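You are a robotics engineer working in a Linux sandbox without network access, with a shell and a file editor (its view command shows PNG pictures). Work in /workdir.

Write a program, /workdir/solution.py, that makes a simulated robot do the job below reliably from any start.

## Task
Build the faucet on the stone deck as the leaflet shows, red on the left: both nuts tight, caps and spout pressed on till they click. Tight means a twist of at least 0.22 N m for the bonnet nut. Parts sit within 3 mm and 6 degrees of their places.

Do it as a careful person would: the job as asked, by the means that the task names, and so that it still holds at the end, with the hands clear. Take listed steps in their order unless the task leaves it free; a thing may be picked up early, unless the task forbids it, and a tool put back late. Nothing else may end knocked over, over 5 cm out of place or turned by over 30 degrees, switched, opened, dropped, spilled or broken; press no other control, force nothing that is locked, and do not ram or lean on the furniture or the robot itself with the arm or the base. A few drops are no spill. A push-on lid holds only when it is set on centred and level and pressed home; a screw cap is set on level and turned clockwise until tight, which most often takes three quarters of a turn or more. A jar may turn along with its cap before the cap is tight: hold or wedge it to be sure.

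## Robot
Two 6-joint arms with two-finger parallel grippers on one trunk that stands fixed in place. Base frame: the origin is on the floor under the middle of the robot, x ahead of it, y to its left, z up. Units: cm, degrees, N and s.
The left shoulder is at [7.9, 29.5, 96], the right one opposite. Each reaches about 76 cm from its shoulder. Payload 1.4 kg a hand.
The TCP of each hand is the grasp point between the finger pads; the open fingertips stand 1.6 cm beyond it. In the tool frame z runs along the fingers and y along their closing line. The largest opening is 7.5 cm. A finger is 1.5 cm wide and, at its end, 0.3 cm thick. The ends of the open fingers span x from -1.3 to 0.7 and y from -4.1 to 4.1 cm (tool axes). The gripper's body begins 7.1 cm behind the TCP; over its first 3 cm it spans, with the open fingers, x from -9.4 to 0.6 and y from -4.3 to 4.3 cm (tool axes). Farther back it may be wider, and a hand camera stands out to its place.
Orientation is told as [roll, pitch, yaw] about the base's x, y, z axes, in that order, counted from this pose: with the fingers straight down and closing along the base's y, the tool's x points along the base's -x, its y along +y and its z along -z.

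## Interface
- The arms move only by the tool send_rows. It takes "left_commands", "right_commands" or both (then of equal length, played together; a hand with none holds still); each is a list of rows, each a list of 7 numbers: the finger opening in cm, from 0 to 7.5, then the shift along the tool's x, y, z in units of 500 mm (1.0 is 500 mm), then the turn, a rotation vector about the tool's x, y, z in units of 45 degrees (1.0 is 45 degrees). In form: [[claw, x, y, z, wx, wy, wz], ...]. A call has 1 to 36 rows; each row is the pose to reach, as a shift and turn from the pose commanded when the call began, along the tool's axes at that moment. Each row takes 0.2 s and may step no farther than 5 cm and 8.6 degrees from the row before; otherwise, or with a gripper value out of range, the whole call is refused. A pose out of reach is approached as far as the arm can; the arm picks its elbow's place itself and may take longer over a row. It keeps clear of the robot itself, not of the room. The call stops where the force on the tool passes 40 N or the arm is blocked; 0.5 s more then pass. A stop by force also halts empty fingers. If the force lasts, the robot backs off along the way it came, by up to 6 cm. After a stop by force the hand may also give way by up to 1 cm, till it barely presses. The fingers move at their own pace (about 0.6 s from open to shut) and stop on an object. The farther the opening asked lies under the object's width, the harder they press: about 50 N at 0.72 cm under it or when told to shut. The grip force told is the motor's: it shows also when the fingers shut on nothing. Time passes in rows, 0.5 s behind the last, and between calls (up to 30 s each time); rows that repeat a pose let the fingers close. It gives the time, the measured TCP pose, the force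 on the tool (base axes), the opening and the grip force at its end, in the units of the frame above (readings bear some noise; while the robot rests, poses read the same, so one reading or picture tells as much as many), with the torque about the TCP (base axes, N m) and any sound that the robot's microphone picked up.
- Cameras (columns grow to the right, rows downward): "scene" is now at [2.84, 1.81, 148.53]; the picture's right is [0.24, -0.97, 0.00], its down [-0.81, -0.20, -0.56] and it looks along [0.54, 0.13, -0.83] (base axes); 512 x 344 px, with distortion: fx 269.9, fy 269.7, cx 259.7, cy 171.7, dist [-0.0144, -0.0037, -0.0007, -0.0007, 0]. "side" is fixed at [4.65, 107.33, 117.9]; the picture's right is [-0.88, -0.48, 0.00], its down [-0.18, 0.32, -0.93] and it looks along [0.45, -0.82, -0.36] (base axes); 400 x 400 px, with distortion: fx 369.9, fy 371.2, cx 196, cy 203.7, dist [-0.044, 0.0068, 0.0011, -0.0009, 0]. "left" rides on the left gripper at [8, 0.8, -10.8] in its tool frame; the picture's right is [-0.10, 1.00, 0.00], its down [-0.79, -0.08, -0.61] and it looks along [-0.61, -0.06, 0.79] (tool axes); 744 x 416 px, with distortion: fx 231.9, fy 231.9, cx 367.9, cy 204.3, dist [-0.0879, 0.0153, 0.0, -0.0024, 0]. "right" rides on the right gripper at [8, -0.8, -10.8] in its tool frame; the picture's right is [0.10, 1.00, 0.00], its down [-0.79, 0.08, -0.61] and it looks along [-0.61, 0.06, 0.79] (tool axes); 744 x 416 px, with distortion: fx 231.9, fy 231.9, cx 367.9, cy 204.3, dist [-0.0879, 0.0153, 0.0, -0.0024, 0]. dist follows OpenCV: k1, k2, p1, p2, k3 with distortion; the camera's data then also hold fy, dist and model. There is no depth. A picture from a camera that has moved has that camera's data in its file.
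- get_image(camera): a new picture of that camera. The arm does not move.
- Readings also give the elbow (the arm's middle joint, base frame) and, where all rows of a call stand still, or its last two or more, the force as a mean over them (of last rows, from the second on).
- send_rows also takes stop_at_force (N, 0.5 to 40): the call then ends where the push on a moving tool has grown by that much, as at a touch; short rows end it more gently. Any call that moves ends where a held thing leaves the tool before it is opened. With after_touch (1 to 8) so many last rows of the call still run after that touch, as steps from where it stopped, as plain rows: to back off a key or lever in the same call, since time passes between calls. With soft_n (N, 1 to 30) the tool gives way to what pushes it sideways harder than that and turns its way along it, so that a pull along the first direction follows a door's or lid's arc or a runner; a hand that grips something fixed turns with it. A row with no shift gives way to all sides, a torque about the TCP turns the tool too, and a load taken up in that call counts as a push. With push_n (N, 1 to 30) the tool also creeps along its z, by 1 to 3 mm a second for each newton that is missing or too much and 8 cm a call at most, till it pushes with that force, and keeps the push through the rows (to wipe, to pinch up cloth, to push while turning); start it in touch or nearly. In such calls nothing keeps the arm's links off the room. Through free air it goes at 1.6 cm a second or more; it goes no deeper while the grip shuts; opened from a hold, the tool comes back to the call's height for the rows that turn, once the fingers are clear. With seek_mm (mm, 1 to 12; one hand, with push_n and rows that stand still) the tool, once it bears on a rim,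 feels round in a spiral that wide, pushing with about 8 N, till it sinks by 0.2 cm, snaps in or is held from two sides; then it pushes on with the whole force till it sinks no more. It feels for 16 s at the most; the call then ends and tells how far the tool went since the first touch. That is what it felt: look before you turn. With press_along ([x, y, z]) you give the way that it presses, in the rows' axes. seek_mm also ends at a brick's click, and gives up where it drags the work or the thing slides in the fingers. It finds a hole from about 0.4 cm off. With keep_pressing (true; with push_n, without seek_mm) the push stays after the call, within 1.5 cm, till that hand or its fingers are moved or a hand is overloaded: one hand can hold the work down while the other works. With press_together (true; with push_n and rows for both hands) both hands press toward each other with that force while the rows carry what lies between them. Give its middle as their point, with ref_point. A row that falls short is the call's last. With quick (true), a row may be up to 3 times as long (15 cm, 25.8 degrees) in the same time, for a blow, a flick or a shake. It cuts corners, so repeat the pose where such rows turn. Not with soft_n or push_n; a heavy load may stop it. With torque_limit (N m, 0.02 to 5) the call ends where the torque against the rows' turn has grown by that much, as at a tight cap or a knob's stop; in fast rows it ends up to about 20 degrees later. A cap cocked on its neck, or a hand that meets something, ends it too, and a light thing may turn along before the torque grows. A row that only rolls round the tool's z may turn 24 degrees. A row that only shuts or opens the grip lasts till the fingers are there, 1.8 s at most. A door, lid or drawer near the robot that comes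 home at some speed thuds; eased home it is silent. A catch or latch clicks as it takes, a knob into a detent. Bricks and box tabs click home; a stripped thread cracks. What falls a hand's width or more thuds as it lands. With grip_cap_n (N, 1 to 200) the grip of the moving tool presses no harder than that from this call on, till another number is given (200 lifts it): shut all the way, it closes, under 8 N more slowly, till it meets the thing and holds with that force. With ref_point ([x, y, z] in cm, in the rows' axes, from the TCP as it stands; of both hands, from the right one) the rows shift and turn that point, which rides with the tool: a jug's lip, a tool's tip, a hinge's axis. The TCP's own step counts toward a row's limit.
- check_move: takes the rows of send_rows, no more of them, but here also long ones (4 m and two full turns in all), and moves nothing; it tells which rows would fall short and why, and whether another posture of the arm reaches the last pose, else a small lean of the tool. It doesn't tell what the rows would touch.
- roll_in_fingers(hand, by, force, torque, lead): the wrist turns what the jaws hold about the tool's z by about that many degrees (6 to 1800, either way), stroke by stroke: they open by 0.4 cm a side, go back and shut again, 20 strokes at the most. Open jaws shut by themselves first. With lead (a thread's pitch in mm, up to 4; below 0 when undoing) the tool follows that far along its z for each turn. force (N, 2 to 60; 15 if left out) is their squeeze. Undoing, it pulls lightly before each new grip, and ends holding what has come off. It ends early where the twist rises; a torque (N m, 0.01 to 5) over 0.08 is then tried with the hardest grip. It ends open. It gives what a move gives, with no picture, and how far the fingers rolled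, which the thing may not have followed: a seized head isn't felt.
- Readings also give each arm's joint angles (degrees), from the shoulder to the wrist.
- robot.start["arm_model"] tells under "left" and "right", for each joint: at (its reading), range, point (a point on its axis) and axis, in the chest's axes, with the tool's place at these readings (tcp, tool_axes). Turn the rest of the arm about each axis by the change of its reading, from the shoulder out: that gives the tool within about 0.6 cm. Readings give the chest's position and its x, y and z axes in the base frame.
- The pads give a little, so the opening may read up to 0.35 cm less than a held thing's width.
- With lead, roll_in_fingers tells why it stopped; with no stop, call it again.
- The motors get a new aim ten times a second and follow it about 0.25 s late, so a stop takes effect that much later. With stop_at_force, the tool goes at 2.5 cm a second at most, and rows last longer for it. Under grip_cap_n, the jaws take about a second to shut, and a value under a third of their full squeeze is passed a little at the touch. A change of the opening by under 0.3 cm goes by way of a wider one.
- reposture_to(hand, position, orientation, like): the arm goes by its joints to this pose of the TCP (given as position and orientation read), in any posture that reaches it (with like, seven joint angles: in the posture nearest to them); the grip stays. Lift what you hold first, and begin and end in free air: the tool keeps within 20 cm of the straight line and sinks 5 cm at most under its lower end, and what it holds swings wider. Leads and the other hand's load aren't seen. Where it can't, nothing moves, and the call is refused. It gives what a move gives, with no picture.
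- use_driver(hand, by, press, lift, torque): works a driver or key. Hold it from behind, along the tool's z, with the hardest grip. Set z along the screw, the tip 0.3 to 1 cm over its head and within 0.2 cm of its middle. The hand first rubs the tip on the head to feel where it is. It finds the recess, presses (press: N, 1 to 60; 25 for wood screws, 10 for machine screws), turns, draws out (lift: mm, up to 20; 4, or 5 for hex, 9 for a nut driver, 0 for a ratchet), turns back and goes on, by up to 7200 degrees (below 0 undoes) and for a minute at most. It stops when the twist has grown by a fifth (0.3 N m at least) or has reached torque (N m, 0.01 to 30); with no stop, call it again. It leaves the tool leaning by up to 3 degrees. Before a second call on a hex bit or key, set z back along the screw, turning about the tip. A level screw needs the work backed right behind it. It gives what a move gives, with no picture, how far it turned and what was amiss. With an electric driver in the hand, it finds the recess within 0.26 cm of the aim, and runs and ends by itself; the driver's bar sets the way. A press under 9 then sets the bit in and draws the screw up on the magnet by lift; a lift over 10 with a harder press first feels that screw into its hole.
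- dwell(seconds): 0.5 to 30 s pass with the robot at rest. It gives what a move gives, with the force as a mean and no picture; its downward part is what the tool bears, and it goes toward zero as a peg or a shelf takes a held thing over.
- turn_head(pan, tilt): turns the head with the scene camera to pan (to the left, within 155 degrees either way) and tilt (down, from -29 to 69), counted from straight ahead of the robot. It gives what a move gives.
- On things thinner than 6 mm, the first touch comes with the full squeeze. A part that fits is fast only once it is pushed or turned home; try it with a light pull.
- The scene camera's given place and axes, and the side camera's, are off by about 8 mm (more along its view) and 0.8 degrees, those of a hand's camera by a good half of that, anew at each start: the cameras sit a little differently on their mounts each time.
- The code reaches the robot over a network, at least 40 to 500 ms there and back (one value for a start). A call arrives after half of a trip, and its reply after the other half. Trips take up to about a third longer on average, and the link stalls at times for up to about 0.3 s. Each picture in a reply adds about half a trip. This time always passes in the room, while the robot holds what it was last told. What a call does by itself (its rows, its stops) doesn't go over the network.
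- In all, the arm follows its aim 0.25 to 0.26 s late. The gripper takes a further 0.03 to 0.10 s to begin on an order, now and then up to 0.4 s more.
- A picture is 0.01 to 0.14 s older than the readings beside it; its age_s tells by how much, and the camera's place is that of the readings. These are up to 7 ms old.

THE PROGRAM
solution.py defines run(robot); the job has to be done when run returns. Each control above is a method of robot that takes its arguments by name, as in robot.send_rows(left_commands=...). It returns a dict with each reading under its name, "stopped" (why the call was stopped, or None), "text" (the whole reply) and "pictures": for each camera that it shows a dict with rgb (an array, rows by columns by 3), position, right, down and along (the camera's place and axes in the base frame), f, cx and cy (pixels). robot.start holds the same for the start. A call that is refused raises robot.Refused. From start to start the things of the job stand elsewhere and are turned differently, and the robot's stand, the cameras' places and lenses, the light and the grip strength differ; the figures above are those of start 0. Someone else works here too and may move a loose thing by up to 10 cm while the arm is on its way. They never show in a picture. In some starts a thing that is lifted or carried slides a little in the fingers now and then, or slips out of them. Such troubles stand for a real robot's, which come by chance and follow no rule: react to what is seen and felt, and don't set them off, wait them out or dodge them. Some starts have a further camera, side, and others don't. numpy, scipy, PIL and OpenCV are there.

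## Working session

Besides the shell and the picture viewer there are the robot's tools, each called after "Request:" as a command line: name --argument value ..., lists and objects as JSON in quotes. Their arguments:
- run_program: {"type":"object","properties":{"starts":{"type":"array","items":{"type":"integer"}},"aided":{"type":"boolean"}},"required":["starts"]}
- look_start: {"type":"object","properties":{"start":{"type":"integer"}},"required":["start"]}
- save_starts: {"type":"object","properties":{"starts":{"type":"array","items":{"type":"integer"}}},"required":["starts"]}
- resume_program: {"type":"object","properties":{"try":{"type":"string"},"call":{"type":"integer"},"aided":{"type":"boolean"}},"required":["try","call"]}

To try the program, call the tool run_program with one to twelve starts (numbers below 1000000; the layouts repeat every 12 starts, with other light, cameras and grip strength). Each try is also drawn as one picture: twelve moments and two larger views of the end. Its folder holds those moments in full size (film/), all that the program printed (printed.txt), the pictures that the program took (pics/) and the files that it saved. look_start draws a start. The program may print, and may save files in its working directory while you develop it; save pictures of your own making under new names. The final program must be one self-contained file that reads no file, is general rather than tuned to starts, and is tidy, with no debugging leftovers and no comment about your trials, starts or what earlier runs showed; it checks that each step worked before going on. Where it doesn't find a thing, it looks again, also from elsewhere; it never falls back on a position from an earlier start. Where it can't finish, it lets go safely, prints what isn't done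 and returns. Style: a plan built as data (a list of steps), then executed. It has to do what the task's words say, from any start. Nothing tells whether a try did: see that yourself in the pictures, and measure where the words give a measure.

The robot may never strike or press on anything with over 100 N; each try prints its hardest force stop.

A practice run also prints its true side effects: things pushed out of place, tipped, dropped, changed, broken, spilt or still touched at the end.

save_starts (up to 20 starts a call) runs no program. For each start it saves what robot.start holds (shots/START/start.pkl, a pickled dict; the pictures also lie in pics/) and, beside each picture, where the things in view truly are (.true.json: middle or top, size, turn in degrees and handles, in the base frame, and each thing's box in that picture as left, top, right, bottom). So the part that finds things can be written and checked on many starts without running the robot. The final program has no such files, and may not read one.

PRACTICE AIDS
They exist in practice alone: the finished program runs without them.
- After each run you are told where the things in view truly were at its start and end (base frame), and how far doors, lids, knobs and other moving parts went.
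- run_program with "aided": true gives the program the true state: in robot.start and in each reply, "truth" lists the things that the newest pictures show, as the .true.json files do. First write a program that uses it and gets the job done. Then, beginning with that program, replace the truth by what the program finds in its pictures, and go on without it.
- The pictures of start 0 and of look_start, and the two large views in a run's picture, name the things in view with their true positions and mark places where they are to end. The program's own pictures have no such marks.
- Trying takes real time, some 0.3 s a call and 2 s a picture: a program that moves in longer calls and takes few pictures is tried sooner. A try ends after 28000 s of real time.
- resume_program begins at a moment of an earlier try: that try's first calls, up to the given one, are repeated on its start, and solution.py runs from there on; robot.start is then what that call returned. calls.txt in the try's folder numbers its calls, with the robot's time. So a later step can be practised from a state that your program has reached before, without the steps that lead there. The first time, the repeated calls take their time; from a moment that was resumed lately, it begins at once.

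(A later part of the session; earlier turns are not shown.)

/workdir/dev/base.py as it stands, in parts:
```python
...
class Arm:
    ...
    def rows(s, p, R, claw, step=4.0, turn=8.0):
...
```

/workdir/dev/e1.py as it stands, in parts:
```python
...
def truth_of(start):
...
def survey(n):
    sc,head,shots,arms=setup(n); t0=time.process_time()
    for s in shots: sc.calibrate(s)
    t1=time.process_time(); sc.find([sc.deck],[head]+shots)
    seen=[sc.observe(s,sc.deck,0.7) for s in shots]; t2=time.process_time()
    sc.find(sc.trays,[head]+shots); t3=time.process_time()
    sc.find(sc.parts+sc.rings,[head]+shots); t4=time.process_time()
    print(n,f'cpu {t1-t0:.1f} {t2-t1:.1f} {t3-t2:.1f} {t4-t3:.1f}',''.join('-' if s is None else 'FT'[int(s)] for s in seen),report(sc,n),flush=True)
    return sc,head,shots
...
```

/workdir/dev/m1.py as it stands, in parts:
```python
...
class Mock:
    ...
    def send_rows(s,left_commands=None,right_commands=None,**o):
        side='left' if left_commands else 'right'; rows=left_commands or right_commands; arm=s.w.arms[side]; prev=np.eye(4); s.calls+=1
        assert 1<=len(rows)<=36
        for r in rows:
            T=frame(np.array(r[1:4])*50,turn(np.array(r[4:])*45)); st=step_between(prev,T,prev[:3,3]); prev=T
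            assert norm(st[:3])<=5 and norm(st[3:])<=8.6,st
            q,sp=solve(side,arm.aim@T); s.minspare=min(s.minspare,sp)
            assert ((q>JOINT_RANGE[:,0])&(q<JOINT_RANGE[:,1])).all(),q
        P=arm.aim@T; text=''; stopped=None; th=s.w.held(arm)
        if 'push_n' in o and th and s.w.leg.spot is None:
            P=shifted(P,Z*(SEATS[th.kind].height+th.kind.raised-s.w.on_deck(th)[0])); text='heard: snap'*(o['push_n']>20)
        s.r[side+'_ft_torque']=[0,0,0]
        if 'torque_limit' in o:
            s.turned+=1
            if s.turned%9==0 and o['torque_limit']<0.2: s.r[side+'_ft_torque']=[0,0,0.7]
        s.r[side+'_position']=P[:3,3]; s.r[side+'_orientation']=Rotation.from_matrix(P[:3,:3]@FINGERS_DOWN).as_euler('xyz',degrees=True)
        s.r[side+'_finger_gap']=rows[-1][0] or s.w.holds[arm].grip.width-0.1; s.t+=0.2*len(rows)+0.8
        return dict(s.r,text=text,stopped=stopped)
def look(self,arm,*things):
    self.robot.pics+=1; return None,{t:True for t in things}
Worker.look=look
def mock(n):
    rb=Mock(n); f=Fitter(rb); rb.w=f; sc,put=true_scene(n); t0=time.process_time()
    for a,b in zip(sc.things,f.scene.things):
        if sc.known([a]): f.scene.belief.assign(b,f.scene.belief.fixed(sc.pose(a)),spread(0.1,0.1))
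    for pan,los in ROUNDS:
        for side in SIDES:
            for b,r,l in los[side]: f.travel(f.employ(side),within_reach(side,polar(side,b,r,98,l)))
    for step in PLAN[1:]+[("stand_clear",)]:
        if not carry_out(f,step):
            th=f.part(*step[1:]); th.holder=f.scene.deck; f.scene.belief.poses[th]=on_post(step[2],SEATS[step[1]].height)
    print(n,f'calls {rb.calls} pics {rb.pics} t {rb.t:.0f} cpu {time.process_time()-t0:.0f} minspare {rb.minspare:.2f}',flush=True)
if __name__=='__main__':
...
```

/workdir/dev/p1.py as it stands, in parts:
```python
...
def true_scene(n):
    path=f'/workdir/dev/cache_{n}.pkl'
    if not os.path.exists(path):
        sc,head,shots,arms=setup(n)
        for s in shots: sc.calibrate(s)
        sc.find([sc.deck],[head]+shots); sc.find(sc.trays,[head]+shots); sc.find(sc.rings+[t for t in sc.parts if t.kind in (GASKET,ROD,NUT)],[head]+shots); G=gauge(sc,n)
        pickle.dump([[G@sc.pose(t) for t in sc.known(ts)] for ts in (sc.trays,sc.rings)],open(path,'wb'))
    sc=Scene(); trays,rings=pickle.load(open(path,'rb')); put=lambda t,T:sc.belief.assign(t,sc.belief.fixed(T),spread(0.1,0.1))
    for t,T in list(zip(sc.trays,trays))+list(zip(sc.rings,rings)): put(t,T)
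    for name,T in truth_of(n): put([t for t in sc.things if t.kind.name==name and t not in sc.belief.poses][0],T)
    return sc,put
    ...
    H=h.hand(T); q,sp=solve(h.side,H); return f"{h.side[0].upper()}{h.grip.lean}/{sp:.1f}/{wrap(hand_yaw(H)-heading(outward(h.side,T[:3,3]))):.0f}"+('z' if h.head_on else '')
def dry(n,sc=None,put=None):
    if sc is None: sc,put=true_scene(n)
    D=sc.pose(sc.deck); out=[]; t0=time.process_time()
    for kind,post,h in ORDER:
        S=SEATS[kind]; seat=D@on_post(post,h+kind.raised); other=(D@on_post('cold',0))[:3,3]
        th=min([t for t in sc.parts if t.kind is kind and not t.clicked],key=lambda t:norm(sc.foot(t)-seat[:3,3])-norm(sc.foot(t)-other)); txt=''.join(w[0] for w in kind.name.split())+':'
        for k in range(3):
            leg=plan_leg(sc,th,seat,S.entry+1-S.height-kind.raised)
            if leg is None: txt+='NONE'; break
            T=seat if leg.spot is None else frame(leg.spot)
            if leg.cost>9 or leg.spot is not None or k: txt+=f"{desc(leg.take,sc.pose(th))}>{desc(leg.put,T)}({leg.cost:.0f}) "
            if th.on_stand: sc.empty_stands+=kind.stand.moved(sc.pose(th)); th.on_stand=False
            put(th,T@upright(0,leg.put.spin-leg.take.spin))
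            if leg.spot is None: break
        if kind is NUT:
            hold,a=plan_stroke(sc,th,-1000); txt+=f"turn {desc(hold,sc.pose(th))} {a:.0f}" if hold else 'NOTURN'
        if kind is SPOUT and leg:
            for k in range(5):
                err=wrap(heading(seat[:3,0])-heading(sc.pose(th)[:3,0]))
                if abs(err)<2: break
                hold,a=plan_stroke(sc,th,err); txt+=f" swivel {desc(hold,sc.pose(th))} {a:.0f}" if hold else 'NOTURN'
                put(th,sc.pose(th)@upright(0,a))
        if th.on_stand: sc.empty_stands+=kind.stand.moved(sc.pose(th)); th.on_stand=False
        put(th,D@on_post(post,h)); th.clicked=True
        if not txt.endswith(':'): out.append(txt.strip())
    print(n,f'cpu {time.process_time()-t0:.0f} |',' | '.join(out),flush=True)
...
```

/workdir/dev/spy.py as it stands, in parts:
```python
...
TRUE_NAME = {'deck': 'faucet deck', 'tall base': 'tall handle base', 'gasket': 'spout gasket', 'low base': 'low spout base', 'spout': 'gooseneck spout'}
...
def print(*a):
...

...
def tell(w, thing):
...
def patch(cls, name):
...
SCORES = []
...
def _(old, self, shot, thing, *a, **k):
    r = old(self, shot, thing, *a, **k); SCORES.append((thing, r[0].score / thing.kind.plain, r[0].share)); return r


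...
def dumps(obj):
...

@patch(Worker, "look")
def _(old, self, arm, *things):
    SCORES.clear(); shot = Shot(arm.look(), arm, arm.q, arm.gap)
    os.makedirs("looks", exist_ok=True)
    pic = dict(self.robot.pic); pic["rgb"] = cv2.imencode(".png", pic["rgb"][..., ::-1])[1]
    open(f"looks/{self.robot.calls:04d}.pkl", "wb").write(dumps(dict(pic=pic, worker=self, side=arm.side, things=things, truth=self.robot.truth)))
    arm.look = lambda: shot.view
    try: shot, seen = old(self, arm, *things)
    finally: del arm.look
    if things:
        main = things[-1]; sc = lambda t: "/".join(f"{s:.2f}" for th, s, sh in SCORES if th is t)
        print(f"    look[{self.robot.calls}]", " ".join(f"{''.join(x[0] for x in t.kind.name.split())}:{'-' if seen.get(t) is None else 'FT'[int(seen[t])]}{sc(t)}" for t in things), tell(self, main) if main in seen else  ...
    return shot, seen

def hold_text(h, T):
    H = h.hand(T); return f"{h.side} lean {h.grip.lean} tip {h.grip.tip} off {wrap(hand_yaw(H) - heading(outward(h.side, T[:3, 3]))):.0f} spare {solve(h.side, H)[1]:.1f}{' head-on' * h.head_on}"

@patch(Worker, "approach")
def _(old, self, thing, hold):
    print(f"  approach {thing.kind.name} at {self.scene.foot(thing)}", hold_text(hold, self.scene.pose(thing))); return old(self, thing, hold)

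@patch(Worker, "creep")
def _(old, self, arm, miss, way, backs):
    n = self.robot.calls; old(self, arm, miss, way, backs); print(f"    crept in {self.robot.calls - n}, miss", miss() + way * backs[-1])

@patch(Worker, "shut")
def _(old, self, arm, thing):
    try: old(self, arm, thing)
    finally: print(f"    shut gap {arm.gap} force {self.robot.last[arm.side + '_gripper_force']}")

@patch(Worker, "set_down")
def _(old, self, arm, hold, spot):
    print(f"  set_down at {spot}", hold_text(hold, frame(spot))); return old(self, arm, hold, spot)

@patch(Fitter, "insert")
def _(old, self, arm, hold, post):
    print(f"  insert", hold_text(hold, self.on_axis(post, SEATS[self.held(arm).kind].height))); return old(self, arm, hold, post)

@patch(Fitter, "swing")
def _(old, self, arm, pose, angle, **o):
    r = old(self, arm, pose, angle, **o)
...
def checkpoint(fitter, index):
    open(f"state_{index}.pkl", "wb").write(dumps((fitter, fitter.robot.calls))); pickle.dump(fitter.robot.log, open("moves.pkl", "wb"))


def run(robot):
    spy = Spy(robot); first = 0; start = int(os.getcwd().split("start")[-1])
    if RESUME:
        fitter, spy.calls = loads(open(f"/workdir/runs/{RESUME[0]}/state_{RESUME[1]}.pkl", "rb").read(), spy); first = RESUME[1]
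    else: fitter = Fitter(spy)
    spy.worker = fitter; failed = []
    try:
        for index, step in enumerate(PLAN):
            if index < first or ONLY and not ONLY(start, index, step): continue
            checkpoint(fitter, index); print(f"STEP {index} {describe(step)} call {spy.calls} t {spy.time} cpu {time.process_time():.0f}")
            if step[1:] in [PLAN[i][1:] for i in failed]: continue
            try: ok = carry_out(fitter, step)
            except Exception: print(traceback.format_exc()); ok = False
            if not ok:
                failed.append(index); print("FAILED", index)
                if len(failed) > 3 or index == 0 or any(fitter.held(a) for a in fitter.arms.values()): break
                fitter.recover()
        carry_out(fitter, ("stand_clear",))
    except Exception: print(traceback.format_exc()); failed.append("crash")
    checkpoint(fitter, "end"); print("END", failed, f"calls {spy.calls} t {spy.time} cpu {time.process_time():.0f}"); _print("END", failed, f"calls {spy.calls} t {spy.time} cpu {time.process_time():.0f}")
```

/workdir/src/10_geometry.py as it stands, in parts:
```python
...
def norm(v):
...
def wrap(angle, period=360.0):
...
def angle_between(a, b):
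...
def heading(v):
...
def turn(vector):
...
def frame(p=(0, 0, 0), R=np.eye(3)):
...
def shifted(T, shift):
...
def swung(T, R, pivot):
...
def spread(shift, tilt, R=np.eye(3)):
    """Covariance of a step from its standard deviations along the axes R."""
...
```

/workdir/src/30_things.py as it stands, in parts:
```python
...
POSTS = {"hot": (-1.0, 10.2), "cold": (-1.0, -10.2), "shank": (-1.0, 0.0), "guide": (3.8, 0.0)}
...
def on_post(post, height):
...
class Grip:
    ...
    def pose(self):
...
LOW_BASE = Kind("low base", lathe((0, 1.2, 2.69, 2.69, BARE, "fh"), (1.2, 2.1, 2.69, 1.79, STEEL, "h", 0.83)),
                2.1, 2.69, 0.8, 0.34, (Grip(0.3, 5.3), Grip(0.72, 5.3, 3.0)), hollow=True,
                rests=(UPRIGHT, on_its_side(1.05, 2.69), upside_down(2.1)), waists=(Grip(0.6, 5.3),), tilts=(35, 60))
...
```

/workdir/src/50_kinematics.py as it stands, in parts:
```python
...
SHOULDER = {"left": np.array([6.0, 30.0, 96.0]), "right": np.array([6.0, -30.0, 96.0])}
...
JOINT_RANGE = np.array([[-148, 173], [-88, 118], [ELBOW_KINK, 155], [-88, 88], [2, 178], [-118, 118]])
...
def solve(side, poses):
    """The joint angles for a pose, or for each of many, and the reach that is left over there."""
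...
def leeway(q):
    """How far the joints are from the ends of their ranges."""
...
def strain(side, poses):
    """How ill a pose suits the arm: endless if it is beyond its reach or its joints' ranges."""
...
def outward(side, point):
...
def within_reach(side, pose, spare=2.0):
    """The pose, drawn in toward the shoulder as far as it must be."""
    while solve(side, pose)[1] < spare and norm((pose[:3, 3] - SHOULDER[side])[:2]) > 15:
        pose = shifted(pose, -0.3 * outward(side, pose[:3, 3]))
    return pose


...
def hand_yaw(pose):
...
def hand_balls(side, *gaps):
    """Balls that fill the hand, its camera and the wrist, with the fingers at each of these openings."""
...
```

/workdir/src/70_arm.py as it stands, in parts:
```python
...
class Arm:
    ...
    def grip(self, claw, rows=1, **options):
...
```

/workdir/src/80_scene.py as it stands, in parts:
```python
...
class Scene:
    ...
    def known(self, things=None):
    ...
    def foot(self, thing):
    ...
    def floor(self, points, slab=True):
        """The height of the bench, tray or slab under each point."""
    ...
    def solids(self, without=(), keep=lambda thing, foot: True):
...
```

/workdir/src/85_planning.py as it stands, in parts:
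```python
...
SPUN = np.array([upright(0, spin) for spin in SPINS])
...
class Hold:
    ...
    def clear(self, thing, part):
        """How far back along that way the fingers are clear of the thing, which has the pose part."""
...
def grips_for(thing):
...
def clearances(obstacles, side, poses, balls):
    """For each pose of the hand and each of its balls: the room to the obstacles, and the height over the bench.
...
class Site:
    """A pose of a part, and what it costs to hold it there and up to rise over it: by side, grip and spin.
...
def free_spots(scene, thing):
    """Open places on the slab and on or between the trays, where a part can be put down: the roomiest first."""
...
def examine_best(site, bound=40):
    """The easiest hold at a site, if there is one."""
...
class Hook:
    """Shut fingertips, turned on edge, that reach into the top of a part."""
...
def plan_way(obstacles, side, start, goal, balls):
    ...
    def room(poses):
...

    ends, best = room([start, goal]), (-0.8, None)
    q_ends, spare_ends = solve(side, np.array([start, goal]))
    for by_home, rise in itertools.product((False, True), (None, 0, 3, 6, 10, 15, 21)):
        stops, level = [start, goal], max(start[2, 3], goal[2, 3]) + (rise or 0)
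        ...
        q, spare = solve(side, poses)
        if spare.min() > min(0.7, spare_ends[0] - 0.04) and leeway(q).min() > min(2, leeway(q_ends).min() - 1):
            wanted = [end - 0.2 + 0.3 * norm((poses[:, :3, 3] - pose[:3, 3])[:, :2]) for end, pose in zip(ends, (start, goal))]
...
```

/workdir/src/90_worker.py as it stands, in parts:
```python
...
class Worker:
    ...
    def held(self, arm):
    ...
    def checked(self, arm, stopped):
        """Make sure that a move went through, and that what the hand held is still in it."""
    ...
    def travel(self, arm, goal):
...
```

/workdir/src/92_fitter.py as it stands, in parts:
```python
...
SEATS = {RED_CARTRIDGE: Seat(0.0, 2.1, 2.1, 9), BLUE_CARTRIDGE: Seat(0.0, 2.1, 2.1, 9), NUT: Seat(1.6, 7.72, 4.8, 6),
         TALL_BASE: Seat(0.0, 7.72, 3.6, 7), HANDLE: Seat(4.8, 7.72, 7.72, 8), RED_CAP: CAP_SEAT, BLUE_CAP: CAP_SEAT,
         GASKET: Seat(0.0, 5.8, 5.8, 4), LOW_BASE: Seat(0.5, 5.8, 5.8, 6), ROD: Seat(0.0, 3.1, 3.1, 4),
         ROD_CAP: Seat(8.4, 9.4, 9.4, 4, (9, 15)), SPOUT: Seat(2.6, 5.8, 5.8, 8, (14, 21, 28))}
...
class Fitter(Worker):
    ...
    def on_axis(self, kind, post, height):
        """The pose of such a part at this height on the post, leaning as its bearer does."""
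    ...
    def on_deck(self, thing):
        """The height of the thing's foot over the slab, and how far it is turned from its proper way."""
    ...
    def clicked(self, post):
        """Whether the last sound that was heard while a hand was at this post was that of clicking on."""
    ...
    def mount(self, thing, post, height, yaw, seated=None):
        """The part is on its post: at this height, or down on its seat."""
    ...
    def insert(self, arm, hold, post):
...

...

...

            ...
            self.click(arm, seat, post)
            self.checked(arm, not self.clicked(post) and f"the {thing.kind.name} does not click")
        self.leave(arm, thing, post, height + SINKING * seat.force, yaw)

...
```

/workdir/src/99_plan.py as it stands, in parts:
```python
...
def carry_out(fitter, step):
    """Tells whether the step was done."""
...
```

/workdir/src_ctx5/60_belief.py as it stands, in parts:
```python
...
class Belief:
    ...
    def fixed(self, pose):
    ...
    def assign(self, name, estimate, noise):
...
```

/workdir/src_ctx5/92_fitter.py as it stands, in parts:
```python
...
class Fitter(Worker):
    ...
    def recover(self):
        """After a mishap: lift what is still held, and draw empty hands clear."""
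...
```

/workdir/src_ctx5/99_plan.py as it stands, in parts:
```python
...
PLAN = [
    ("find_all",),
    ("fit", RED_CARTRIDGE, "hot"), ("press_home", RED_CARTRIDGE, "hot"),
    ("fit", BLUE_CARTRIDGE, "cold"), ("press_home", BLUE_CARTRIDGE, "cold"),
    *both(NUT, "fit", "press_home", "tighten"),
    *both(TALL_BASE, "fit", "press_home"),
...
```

```bash
cd /workdir; python3 - <<'EOF'
def sub(path, *pairs):
    s = open(path).read()
    for a, b in pairs:
        assert s.count(a) == 1, (path, a, s.count(a))
        s = s.replace(a, b)
    open(path, 'w').write(s)
sub('src/92_fitter.py', ('''            self.checked(arm, not self.clicked(post) and f"the {thing.kind.name} does not click")\n''', ''))
s = open('dev/spy.py').read()
a = s.index('@patch(Worker, "look")'); b = s.index('def hold_text')
s = s[:a] + '''@patch(Worker, "look")
def _(old, self, arm, *things):
    SCORES.clear(); view = arm.look()
    os.makedirs("looks", exist_ok=True)
    pic = dict(self.robot.pic); pic["rgb"] = cv2.imencode(".png", pic["rgb"][..., ::-1])[1]
    leg, self.leg = self.leg, None
    open(f"looks/{self.robot.calls:04d}.pkl", "wb").write(dumps(dict(pic=pic, worker=self, side=arm.side, things=things, truth=self.robot.truth)))
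    self.leg = leg; arm.look = lambda: view; SEEN.clear()
    try: shot = old(self, arm, *things)
    finally: del arm.look
    if things:
        main = things[-1]; sc = lambda t: "/".join(f"{s:.2f}"[1:] for th, s, sh in SCORES if th is t)
        print(f"    look[{self.robot.calls}]", " ".join(f"{''.join(x[0] for x in t.kind.name.split())}:{'FT'[int(SEEN[t])]}{sc(t)}" for t in things if SEEN.get(t) is not None), tell(self, main) if self.scene.known([main]) else "")
    return shot

SEEN = {}
@patch(Scene, "observe")
def _(old, self, shot, thing, *a):
    SEEN[thing] = old(self, shot, thing, *a); return SEEN[thing]

@patch(Fitter, "search")
def _(old, self, thing, post):
    n = self.robot.calls
    try: old(self, thing, post)
    finally:
        ts = [(t["centre"], t["tilt"]) for t in self.robot.truth or [] if t["name"] == TRUE_NAME.get(thing.kind.name, thing.kind.name)]
        print(f"  searched[{n}] {thing.kind.name}: truth {ts}", (self.scene.foot(thing), "fitted" * thing.fitted, tell(self, thing)) if self.scene.known([thing]) else "NOT FOUND")

@patch(Worker, "drag")
def _(old, self, thing, hook, slide):
    print(f"  drag {thing.kind.name} at {self.scene.foot(thing)} {hook} {slide}"); return old(self, thing, hook, slide)

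DROPS = {}
@patch(Worker, "pick_up")
def _(old, self, thing, hold):
    old(self, thing, hold); arm = thing.holder; start = int(os.getcwd().split("start")[-1])
    for drop in DROPS.get(start, []):
        if drop[0] is thing.kind:
            DROPS[start].remove(drop); print("  FORCED DROP", drop[1:])
            hand = arm.hand().pose; spot = min(free_spots(self.scene, thing), key=lambda p: norm(p - hand[:3, 3]) + 50 * (p[2] > 78) * (len(drop) < 4))
            goal = swung(hand, turn(hand[:3, 1] * drop[2]), hand[:3, 3]); goal[:3, 3] = spot + Z * drop[1]
            self.travel(arm, within_reach(arm.side, goal, 2)); arm.grip(7.5); self.checked(arm, arm.grip(0.0))

''' + s[b:]
s = s.replace('r[0].score / thing.kind.plain', 'r[0].score')
s = s.replace('''def _(old, self, arm, hold, spot):
    print(f"  set_down at {spot}", hold_text(hold, frame(spot))); return old(self, arm, hold, spot)''', '''def _(old, self, arm, hold, pose, rest):
    print(f"  set_down at {pose[:3, 3]} tilt {angle_between(pose[:3, 2], Z):.0f}", hold_text(hold, pose)); return old(self, arm, hold, pose, rest)''')
s = s.replace('self.on_axis(post, SEATS[self.held(arm).kind].height)', 'self.on_axis(self.held(arm).kind, post, SEATS[self.held(arm).kind].height)')
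s = s.replace('''lean {h.grip.lean} tip {h.grip.tip} off''', '''lean {h.grip.lean} tip {h.grip.tip}{f' bite {h.grip.bite}' * bool(h.grip.bite)} off''')
s = s.replace('''    open(f"state_{index}.pkl", "wb")''', '''    fitter.leg = None; open(f"state_{index}.pkl", "wb")''')
s = s.replace('''            if step[1:] in [PLAN[i][1:] for i in failed]: continue''', '''            if step[1:] and step[1:] in [PLAN[i][1:] for i in failed]: continue''')
s = s.replace('''                if len(failed) > 3 or index == 0 or any(fitter.held(a) for a in fitter.arms.values()): break
                fitter.recover()''', '''                if len(failed) > 2 or index == 0: break
                with contextlib.suppress(Mishap): fitter.recover()
                if not carry_out(fitter, ("stand_clear",)): break''')
s = s.replace('''    checkpoint(fitter, "end"); print("END"''', '''    with contextlib.suppress(Exception): print("CLICKED", [p for p in POSTS if fitter.clicked(p)])
    checkpoint(fitter, "end"); print("END"''')
open('dev/spy.py', 'w').write(s)

open('dev/p1.py','w').write(open('dev/p1.py').read().split('def dry(')[0].replace("    sc=Scene(); trays", "    sc=Scene(); trays"))
sub('dev/m1.py',
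("if 'push_n' in o and th and s.w.leg.spot is None:\n            P=shifted(P,Z*(SEATS[th.kind].height+th.kind.raised-s.w.on_deck(th)[0])); text='heard: snap'*(o['push_n']>20)",
 "if 'push_n' in o and s.w.holds and not (th and s.w.leg.stop):\n            if th: P=shifted(P,Z*(SEATS[th.kind].height+th.kind.raised-s.w.on_deck(th)[0]))\n            text='heard: snap'*(o['push_n']>8.5 and (not th or bool(SEATS[th.kind].click_forces)) and s.clicky)"),
("s.r[side+'_finger_gap']=rows[-1][0] or s.w.holds[arm].grip.width-0.1;", "s.r[side+'_finger_gap']=rows[-1][0] or (s.w.holds[arm].grip.width-0.1 if arm in s.w.holds else 0);"),
("return dict(s.r,text=text,stopped=stopped)", "return dict(s.r,text=text,stopped=stopped,time=s.t)\n    def reposture_to(s,**k): s.t+=1; s.calls+=1; return dict(s.r,text='')"),
("    self.robot.pics+=1; return None,{t:True for t in things}\nWorker.look=look", """    self.robot.pics+=1
Worker.look=look; Worker.study=lambda *a:None; Scene.calibrate=lambda *a:None
def forget(self,thing): self.last_seen[thing]=self.foot(thing); self.kept=self.pose(thing); thing.holder=None; del self.belief.poses[thing]
Scene.forget=forget
def search(self,thing,post): self.scene.belief.assign(thing,self.scene.belief.fixed(self.scene.kept),spread(.1,.1))
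Fitter.search=search
LOG=[]
def wrapm(cls,name,f):
    old=getattr(cls,name); setattr(cls,name,lambda self,*a:(LOG.append(f(self,*a)),old(self,*a))[1])
ab=lambda t:''.join(w[0] for w in t.kind.name.split())
wrapm(Worker,'drag',lambda w,t,h,s:f'{ab(t)} drag {h.side[0]}{h.lean}/{h.roll} {s[:2].round()}')
wrapm(Worker,'set_down',lambda w,a,h,p,r:f'{ab(w.held(a))} relay({w.leg.cost:.0f})')
wrapm(Fitter,'swing',lambda *a:'') if 0 else 0"""),
("    for step in PLAN[1:]+[(\"stand_clear\",)]:\n", "    for step in PLAN[1:]+[(\"stand_clear\",)]:\n        rb.clicky=len(step)>1 and bool(SEATS[step[1]].click_forces)\n"),
("th.holder=f.scene.deck; f.scene.belief.poses[th]=on_post(step[2],SEATS[step[1]].height)", "f.mount(th,step[2],0,0); f.holds.clear()"),
("minspare {rb.minspare:.2f}',flush=True)", "minspare {rb.minspare:.2f}','; '.join(LOG),flush=True); LOG.clear(); return f"),
)
EOF
cd dev; (timeout 560 python3 m1.py 0 1 2 3 4 5 > /tmp/m_a.txt 2>&1 & timeout 560 python3 m1.py 11 6 7 8 9 10 > /tmp/m_b.txt 2>&1; wait); cat /tmp/m_a.txt /tmp/m_b.txt | uniq -c | cut -c1-220
```

```text
      1 Traceback (most recent call last):
      1   File "/workdir/dev/m1.py", line 28, in <module>
      1     Worker.look=look; Worker.study=lambda *a:None; Scene.calibrate=lambda *a:None
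      1     ^^^^^^
      1 NameError: name 'Worker' is not defined
      1 Traceback (most recent call last):
      1   File "/workdir/dev/m1.py", line 28, in <module>
      1     Worker.look=look; Worker.study=lambda *a:None; Scene.calibrate=lambda *a:None
      1     ^^^^^^
      1 NameError: name 'Worker' is not defined
```

```bash
cd /workdir/dev; cat > p1.py <<'EOF'
from e1 import *
def true_scene(n):
    sc=Scene(); trays,rings=pickle.load(open(f'/workdir/dev/cache_{n}.pkl','rb')); put=lambda t,T:sc.belief.assign(t,sc.belief.fixed(T),spread(0.1,0.1))
    for t,T in list(zip(sc.trays,trays))+list(zip(sc.rings,rings)): put(t,T)
    for name,T in truth_of(n): put([t for t in sc.things if t.kind.name==name and t not in sc.belief.poses][0],T)
    return sc,put
def desc(h,T):
    H=h.hand(T); q,sp=solve(h.side,H); return f"{h.side[0].upper()}{h.grip.lean}/{sp:.1f}/{wrap(hand_yaw(H)-heading(outward(h.side,T[:3,3]))):.0f}"+('z' if h.head_on else '')
EOF
sed -i 's/sc.observe(s,sc.deck,0.7)/sc.observe(s,sc.deck)/' e1.py
(timeout 560 python3 m1.py 0 1 2 3 4 5 > /tmp/m_a.txt 2>&1 & timeout 560 python3 m1.py 11 6 7 8 9 10 > /tmp/m_b.txt 2>&1; wait); cat /tmp/m_a.txt /tmp/m_b.txt | uniq -c | cut -c1-220
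```

```text
      1 Traceback (most recent call last):
      1   File "/workdir/dev/m1.py", line 53, in <module>
      1     for n in map(int,sys.argv[1:]): mock(n)
      1                                     ~~~~^^^
      1   File "/workdir/dev/m1.py", line 49, in mock
      1     if not carry_out(f,step):
      1            ~~~~~~~~~^^^^^^^^
      1   File "/workdir/src/99_plan.py", line 41, in carry_out
      1     getattr(fitter, step[0])(*step[1:])
      1     ~~~~~~~~~~~~~~~~~~~~~~~~^^^^^^^^^^^
      1   File "/workdir/src/92_fitter.py", line 236, in inspect
      1     for shot in self.look_round(self.scene.foot(self.scene.deck)):
      1                 ~~~~~~~~~~~~~~~^^^^^^^^^^^^^^^^^^^^^^^^^^^^^^^^^^
      1   File "/workdir/src/90_worker.py", line 113, in look_round
      1     shots = [self.look_out(arm, heading(outward(side, point)) + aside, radius, max(0, 1.5 * (radius - 36)), 94)
      1              ~~~~~~~~~~~~~^^^^^^^^^^^^^^^^^^^^^^^^^^^^^^^^^^^^^^^^^^^^^^^^^^^^^^^^^^^^^^^^^^^^^^^^^^^^^^^^^^^^^
      1   File "/workdir/src/90_worker.py", line 104, in look_out
      1     self.travel(arm, lookouts[np.minimum(room, 3).argmax()])
      1     ~~~~~~~~~~~^^^^^^^^^^^^^^^^^^^^^^^^^^^^^^^^^^^^^^^^^^^^^
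      1   File "/workdir/src/90_worker.py", line 54, in travel
      1     self.move(arm, stop, 3.5 if self.held(arm) else 4.5)
      1     ~~~~~~~~~^^^^^^^^^^^^^^^^^^^^^^^^^^^^^^^^^^^^^^^^^^^
      1   File "/workdir/src/90_worker.py", line 38, in move
      1     self.checked(arm, arm.glide(goal, pace))
      1                       ~~~~~~~~~^^^^^^^^^^^^
      1   File "/workdir/src/70_arm.py", line 106, in glide
      1     return self.follow([self.joints_for(pose) for pose in line(self.hand().pose, goal)], pace, **options)
      1            ~~~~~~~~~~~^^^^^^^^^^^^^^^^^^^^^^^^^^^^^^^^^^^^^^^^^^^^^^^^^^^^^^^^^^^^^^^^^^^^^^^^^^^^^^^^^^^
      1   File "/workdir/src/70_arm.py", line 102, in follow
      1     return self.play([forward(self.side, q)[0] for q in rows] + aims[-1:] * settling, **options)
      1            ~~~~~~~~~^^^^^^^^^^^^^^^^^^^^^^^^^^^^^^^^^^^^^^^^^^^^^^^^^^^^^^^^^^^^^^^^^^^^^^^^^^^^
      1   File "/workdir/src/70_arm.py", line 68, in play
      1     reply = self.robot.send_rows(**{self.side + "_commands": rows}, **options)
      1   File "/workdir/dev/m1.py", line 13, in send_rows
      1     assert ((q>JOINT_RANGE[:,0])&(q<JOINT_RANGE[:,1])).all(),q
      1            ~~~~~~~~~~~~~~~~~~~~~~~~~~~~~~~~~~~~~~~~~~~~~~~^^
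      1 AssertionError: [11.03 34.58 46.57 88.24 90.   -0.  ]
      7 fit low base shank: the low base is out of reach
      1 11 calls 482 pics 109 t 1107 cpu 38 minspare 1.68 tb drag l40/-90 [ 0. 16.]
      1 6 calls 492 pics 114 t 1124 cpu 16 minspare 1.50 
      1 7 calls 496 pics 114 t 1133 cpu 15 minspare 2.10 
      1 8 calls 492 pics 114 t 1111 cpu 15 minspare 1.77 
      1 9 calls 509 pics 118 t 1199 cpu 12 minspare 0.95 wrc relay(11)
      1 Traceback (most recent call last):
      1   File "/workdir/dev/m1.py", line 53, in <module>
      1     for n in map(int,sys.argv[1:]): mock(n)
      1                                     ~~~~^^^
      1   File "/workdir/dev/m1.py", line 49, in mock
      1     if not carry_out(f,step):
      1            ~~~~~~~~~^^^^^^^^
      1   File "/workdir/src/99_plan.py", line 41, in carry_out
      1     getattr(fitter, step[0])(*step[1:])
      1     ~~~~~~~~~~~~~~~~~~~~~~~~^^^^^^^^^^^
      1   File "/workdir/src/92_fitter.py", line 236, in inspect
      1     for shot in self.look_round(self.scene.foot(self.scene.deck)):
      1                 ~~~~~~~~~~~~~~~^^^^^^^^^^^^^^^^^^^^^^^^^^^^^^^^^^
      1   File "/workdir/src/90_worker.py", line 113, in look_round
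      1     shots = [self.look_out(arm, heading(outward(side, point)) + aside, radius, max(0, 1.5 * (radius - 36)), 94)
      1              ~~~~~~~~~~~~~^^^^^^^^^^^^^^^^^^^^^^^^^^^^^^^^^^^^^^^^^^^^^^^^^^^^^^^^^^^^^^^^^^^^^^^^^^^^^^^^^^^^^
      1   File "/workdir/src/90_worker.py", line 104, in look_out
      1     self.travel(arm, lookouts[np.minimum(room, 3).argmax()])
      1     ~~~~~~~~~~~^^^^^^^^^^^^^^^^^^^^^^^^^^^^^^^^^^^^^^^^^^^^^
      1   File "/workdir/src/90_worker.py", line 54, in travel
      1     self.move(arm, stop, 3.5 if self.held(arm) else 4.5)
      1     ~~~~~~~~~^^^^^^^^^^^^^^^^^^^^^^^^^^^^^^^^^^^^^^^^^^^
      1   File "/workdir/src/90_worker.py", line 38, in move
      1     self.checked(arm, arm.glide(goal, pace))
      1                       ~~~~~~~~~^^^^^^^^^^^^
      1   File "/workdir/src/70_arm.py", line 106, in glide
      1     return self.follow([self.joints_for(pose) for pose in line(self.hand().pose, goal)], pace, **options)
      1            ~~~~~~~~~~~^^^^^^^^^^^^^^^^^^^^^^^^^^^^^^^^^^^^^^^^^^^^^^^^^^^^^^^^^^^^^^^^^^^^^^^^^^^^^^^^^^^
      1   File "/workdir/src/70_arm.py", line 102, in follow
      1     return self.play([forward(self.side, q)[0] for q in rows] + aims[-1:] * settling, **options)
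      1            ~~~~~~~~~^^^^^^^^^^^^^^^^^^^^^^^^^^^^^^^^^^^^^^^^^^^^^^^^^^^^^^^^^^^^^^^^^^^^^^^^^^^^
      1   File "/workdir/src/70_arm.py", line 68, in play
      1     reply = self.robot.send_rows(**{self.side + "_commands": rows}, **options)
      1   File "/workdir/dev/m1.py", line 13, in send_rows
      1     assert ((q>JOINT_RANGE[:,0])&(q<JOINT_RANGE[:,1])).all(),q
      1            ~~~~~~~~~~~~~~~~~~~~~~~~~~~~~~~~~~~~~~~~~~~~~~~^^
      1 AssertionError: [20.58 28.9  55.99 88.64 90.39  1.69]
```

```bash
cd /workdir; python3 - <<'EOF'
def sub(path, *pairs):
    s = open(path).read()
    for a, b in pairs:
        assert s.count(a) == 1, (path, a, s.count(a))
        s = s.replace(a, b)
    open(path, 'w').write(s)
sub('src/50_kinematics.py', ('''    while solve(side, pose)[1] < spare and norm((pose[:3, 3] - SHOULDER[side])[:2]) > 15:
        pose = shifted(pose, -0.3 * outward(side, pose[:3, 3]))
    return pose
''', '''    while norm((pose[:3, 3] - SHOULDER[side])[:2]) > 15:
        q, left_over = solve(side, pose)
        if left_over >= spare and q[3] < JOINT_RANGE[3, 1] - 3:
            break
        pose = shifted(pose, -0.3 * outward(side, pose[:3, 3]))
    return pose
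'''))
sub('src/85_planning.py', ("    q_ends, spare_ends = solve(side, np.array([start, goal]))\n", "    q_start, spare_start = solve(side, start)\n"),
("spare.min() > min(0.7, spare_ends[0] - 0.04) and leeway(q).min() > min(2, leeway(q_ends).min() - 1)", "spare.min() > min(0.7, spare_start - 0.04) and leeway(q).min() > min(2, leeway(q_start) - 1)"))
EOF
cd dev; cat > h3.py <<'EOF'
from p1 import *
sc,put=true_scene(11); th=[t for t in sc.parts if t.kind is LOW_BASE][0]; foot=sc.foot(th); others=sc.solids([th]); kind=th.kind
print(foot,sc.floor(foot),'room',sc.room(foot,others),[(sc.foot(t)[:2].round(1),round(heading(sc.pose(t)[:3,0]))) for t in sc.known([sc.deck]+sc.trays)])
print([(t.kind.name,sc.foot(t)[:2].round(1)) for t in sc.known() if norm(sc.foot(t)-foot)<22])
for way in SPUN[::2,:3,0]:
    if way[0]>0.3: continue
    L=0
    while L<30 and not np.ptp(sc.floor(foot+np.outer(np.arange(L+2),way))) and sc.room(foot+np.outer(np.arange(L+2),way),others).min()>=min(kind.radius+0.8,sc.room(foot,others)-0.1): L+=1
    s=Site(sc,th,grips_for(th),frame(foot+L*way),True); h=examine_best(s)
    print(round(heading(way)),L,s.costs.min().round(1),h and desc(h,s.pose))
for lean in (50,56,62,68,74):
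  for roll in (90,-90):
    hk=Hook('left',lean,roll); P=np.array([hk.hand(foot+Z*(kind.height+u)) for u in (2,0)]); r,h=clearances(others,'left',P,hand_balls('left',0.0)); print(lean,roll,solve('left',P)[1],strain('left',P),r.min().round(1),h.min().round(1))
EOF
python3 h3.py
```

```text
[77.1  51.8  74.05] 74.0 room 5.88328254182791 [(array([56.9, 15.3]), -3), (array([55.2, 48.1]), 0), (array([ 54.9, -16. ]), 0)]
[('bonnet nut', array([61.8, 40.6])), ('gasket', array([65. , 53.5])), ('low base', array([77.1, 51.8]))]
75 30 inf None
90 30 inf None
105 9 inf None
120 4 inf None
135 3 inf None
150 2 inf None
165 2 inf None
180 2 inf None
-165 2 inf None
-150 2 inf None
-135 3 inf None
-120 4 inf None
-105 9 inf None
-90 30 inf None
-75 30 inf None
50 90 [-1.7  -1.79] [inf inf] 2.7 2.0
50 -90 [-1.7  -1.79] [inf inf] 2.7 2.0
56 90 [-0.19 -0.36] [inf inf] 2.3 2.0
56 -90 [-0.19 -0.36] [inf inf] 1.9 2.0
62 90 [0.98 0.71] [6.92  inf] 1.6 2.0
62 -90 [0.98 0.71] [6.92  inf] 0.8 2.0
68 90 [1.76 1.39] [4.2  5.11] 0.5 1.5
68 -90 [1.76 1.39] [4.2  5.11] -0.3 1.5
74 90 [2.13 1.66] [3.61 4.42] -0.6 0.4
74 -90 [2.13 1.66] [3.61 4.42] -1.4 0.4
```

```bash
cd /workdir && wc -l src/*.py dev/*.py && ls runs | tail -20
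```

```text
   118 src/10_geometry.py
   157 src/20_shapes.py
   156 src/30_things.py
   210 src/40_vision.py
   143 src/50_kinematics.py
    77 src/60_belief.py
   129 src/70_arm.py
   293 src/80_scene.py
   296 src/85_planning.py
   263 src/90_worker.py
   237 src/92_fitter.py
    55 src/99_plan.py
    14 dev/a1.py
    10 dev/a2.py
     9 dev/a3.py
    18 dev/a4.py
    15 dev/a5.py
    37 dev/a6.py
     8 dev/a7.py
    20 dev/a8.py
    16 dev/a9.py
    35 dev/b1.py
    14 dev/b10.py
     9 dev/b11.py
    12 dev/b2.py
     9 dev/b3.py
    17 dev/b4.py
    12 dev/b5.py
    57 dev/b6.py
    12 dev/b7.py
    13 dev/b8.py
    16 dev/b9.py
    84 dev/base.py
     9 dev/c1.py
     6 dev/c2.py
    19 dev/c3.py
    19 dev/c4.py
    15 dev/c5.py
    16 dev/c6.py
    12 dev/c7.py
     5 dev/c8.py
    46 dev/cal.py
     9 dev/d1.py
    14 dev/d2.py
    16 dev/d3.py
    28 dev/data.py
    48 dev/e1.py
    17 dev/e2.py
    31 dev/e3.py
     8 dev/e4.py
    21 dev/e5.py
     5 dev/e6.py
    15 dev/e7.py
     9 dev/e8.py
    15 dev/e9.py
    12 dev/f1.py
    66 dev/fit.py
     6 dev/g1.py
     7 dev/g2.py
    13 dev/g3.py
     8 dev/g4.py
     6 dev/g5.py
    31 dev/h1.py
    11 dev/h2.py
    13 dev/h3.py
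    29 dev/lib.py
    14 dev/lk.py
    53 dev/m1.py
     8 dev/p1.py
    18 dev/p2.py
     5 dev/p3.py
    19 dev/p4.py
    22 dev/p5.py
     9 dev/p6.py
    12 dev/p7.py
     5 dev/p8.py
   199 dev/spy.py
   132 dev/vis.py
    41 dev/x1.py
    26 dev/x2.py
    33 dev/x3.py
    22 dev/x4.py
    80 dev/x5.py
    31 dev/x6.py
    80 dev/x7.py
    28 dev/x8.py
   210 dev/xrig.py
  4203 total
013_start4
013_start5
013_start6
013_start7
013_start8
013_start9
014_start0
014_start10
014_start2
014_start5
014_start6
014_start9
015_start1
015_start11
015_start13
015_start23
015_start9
016_start9
017_start9
018_start9
```

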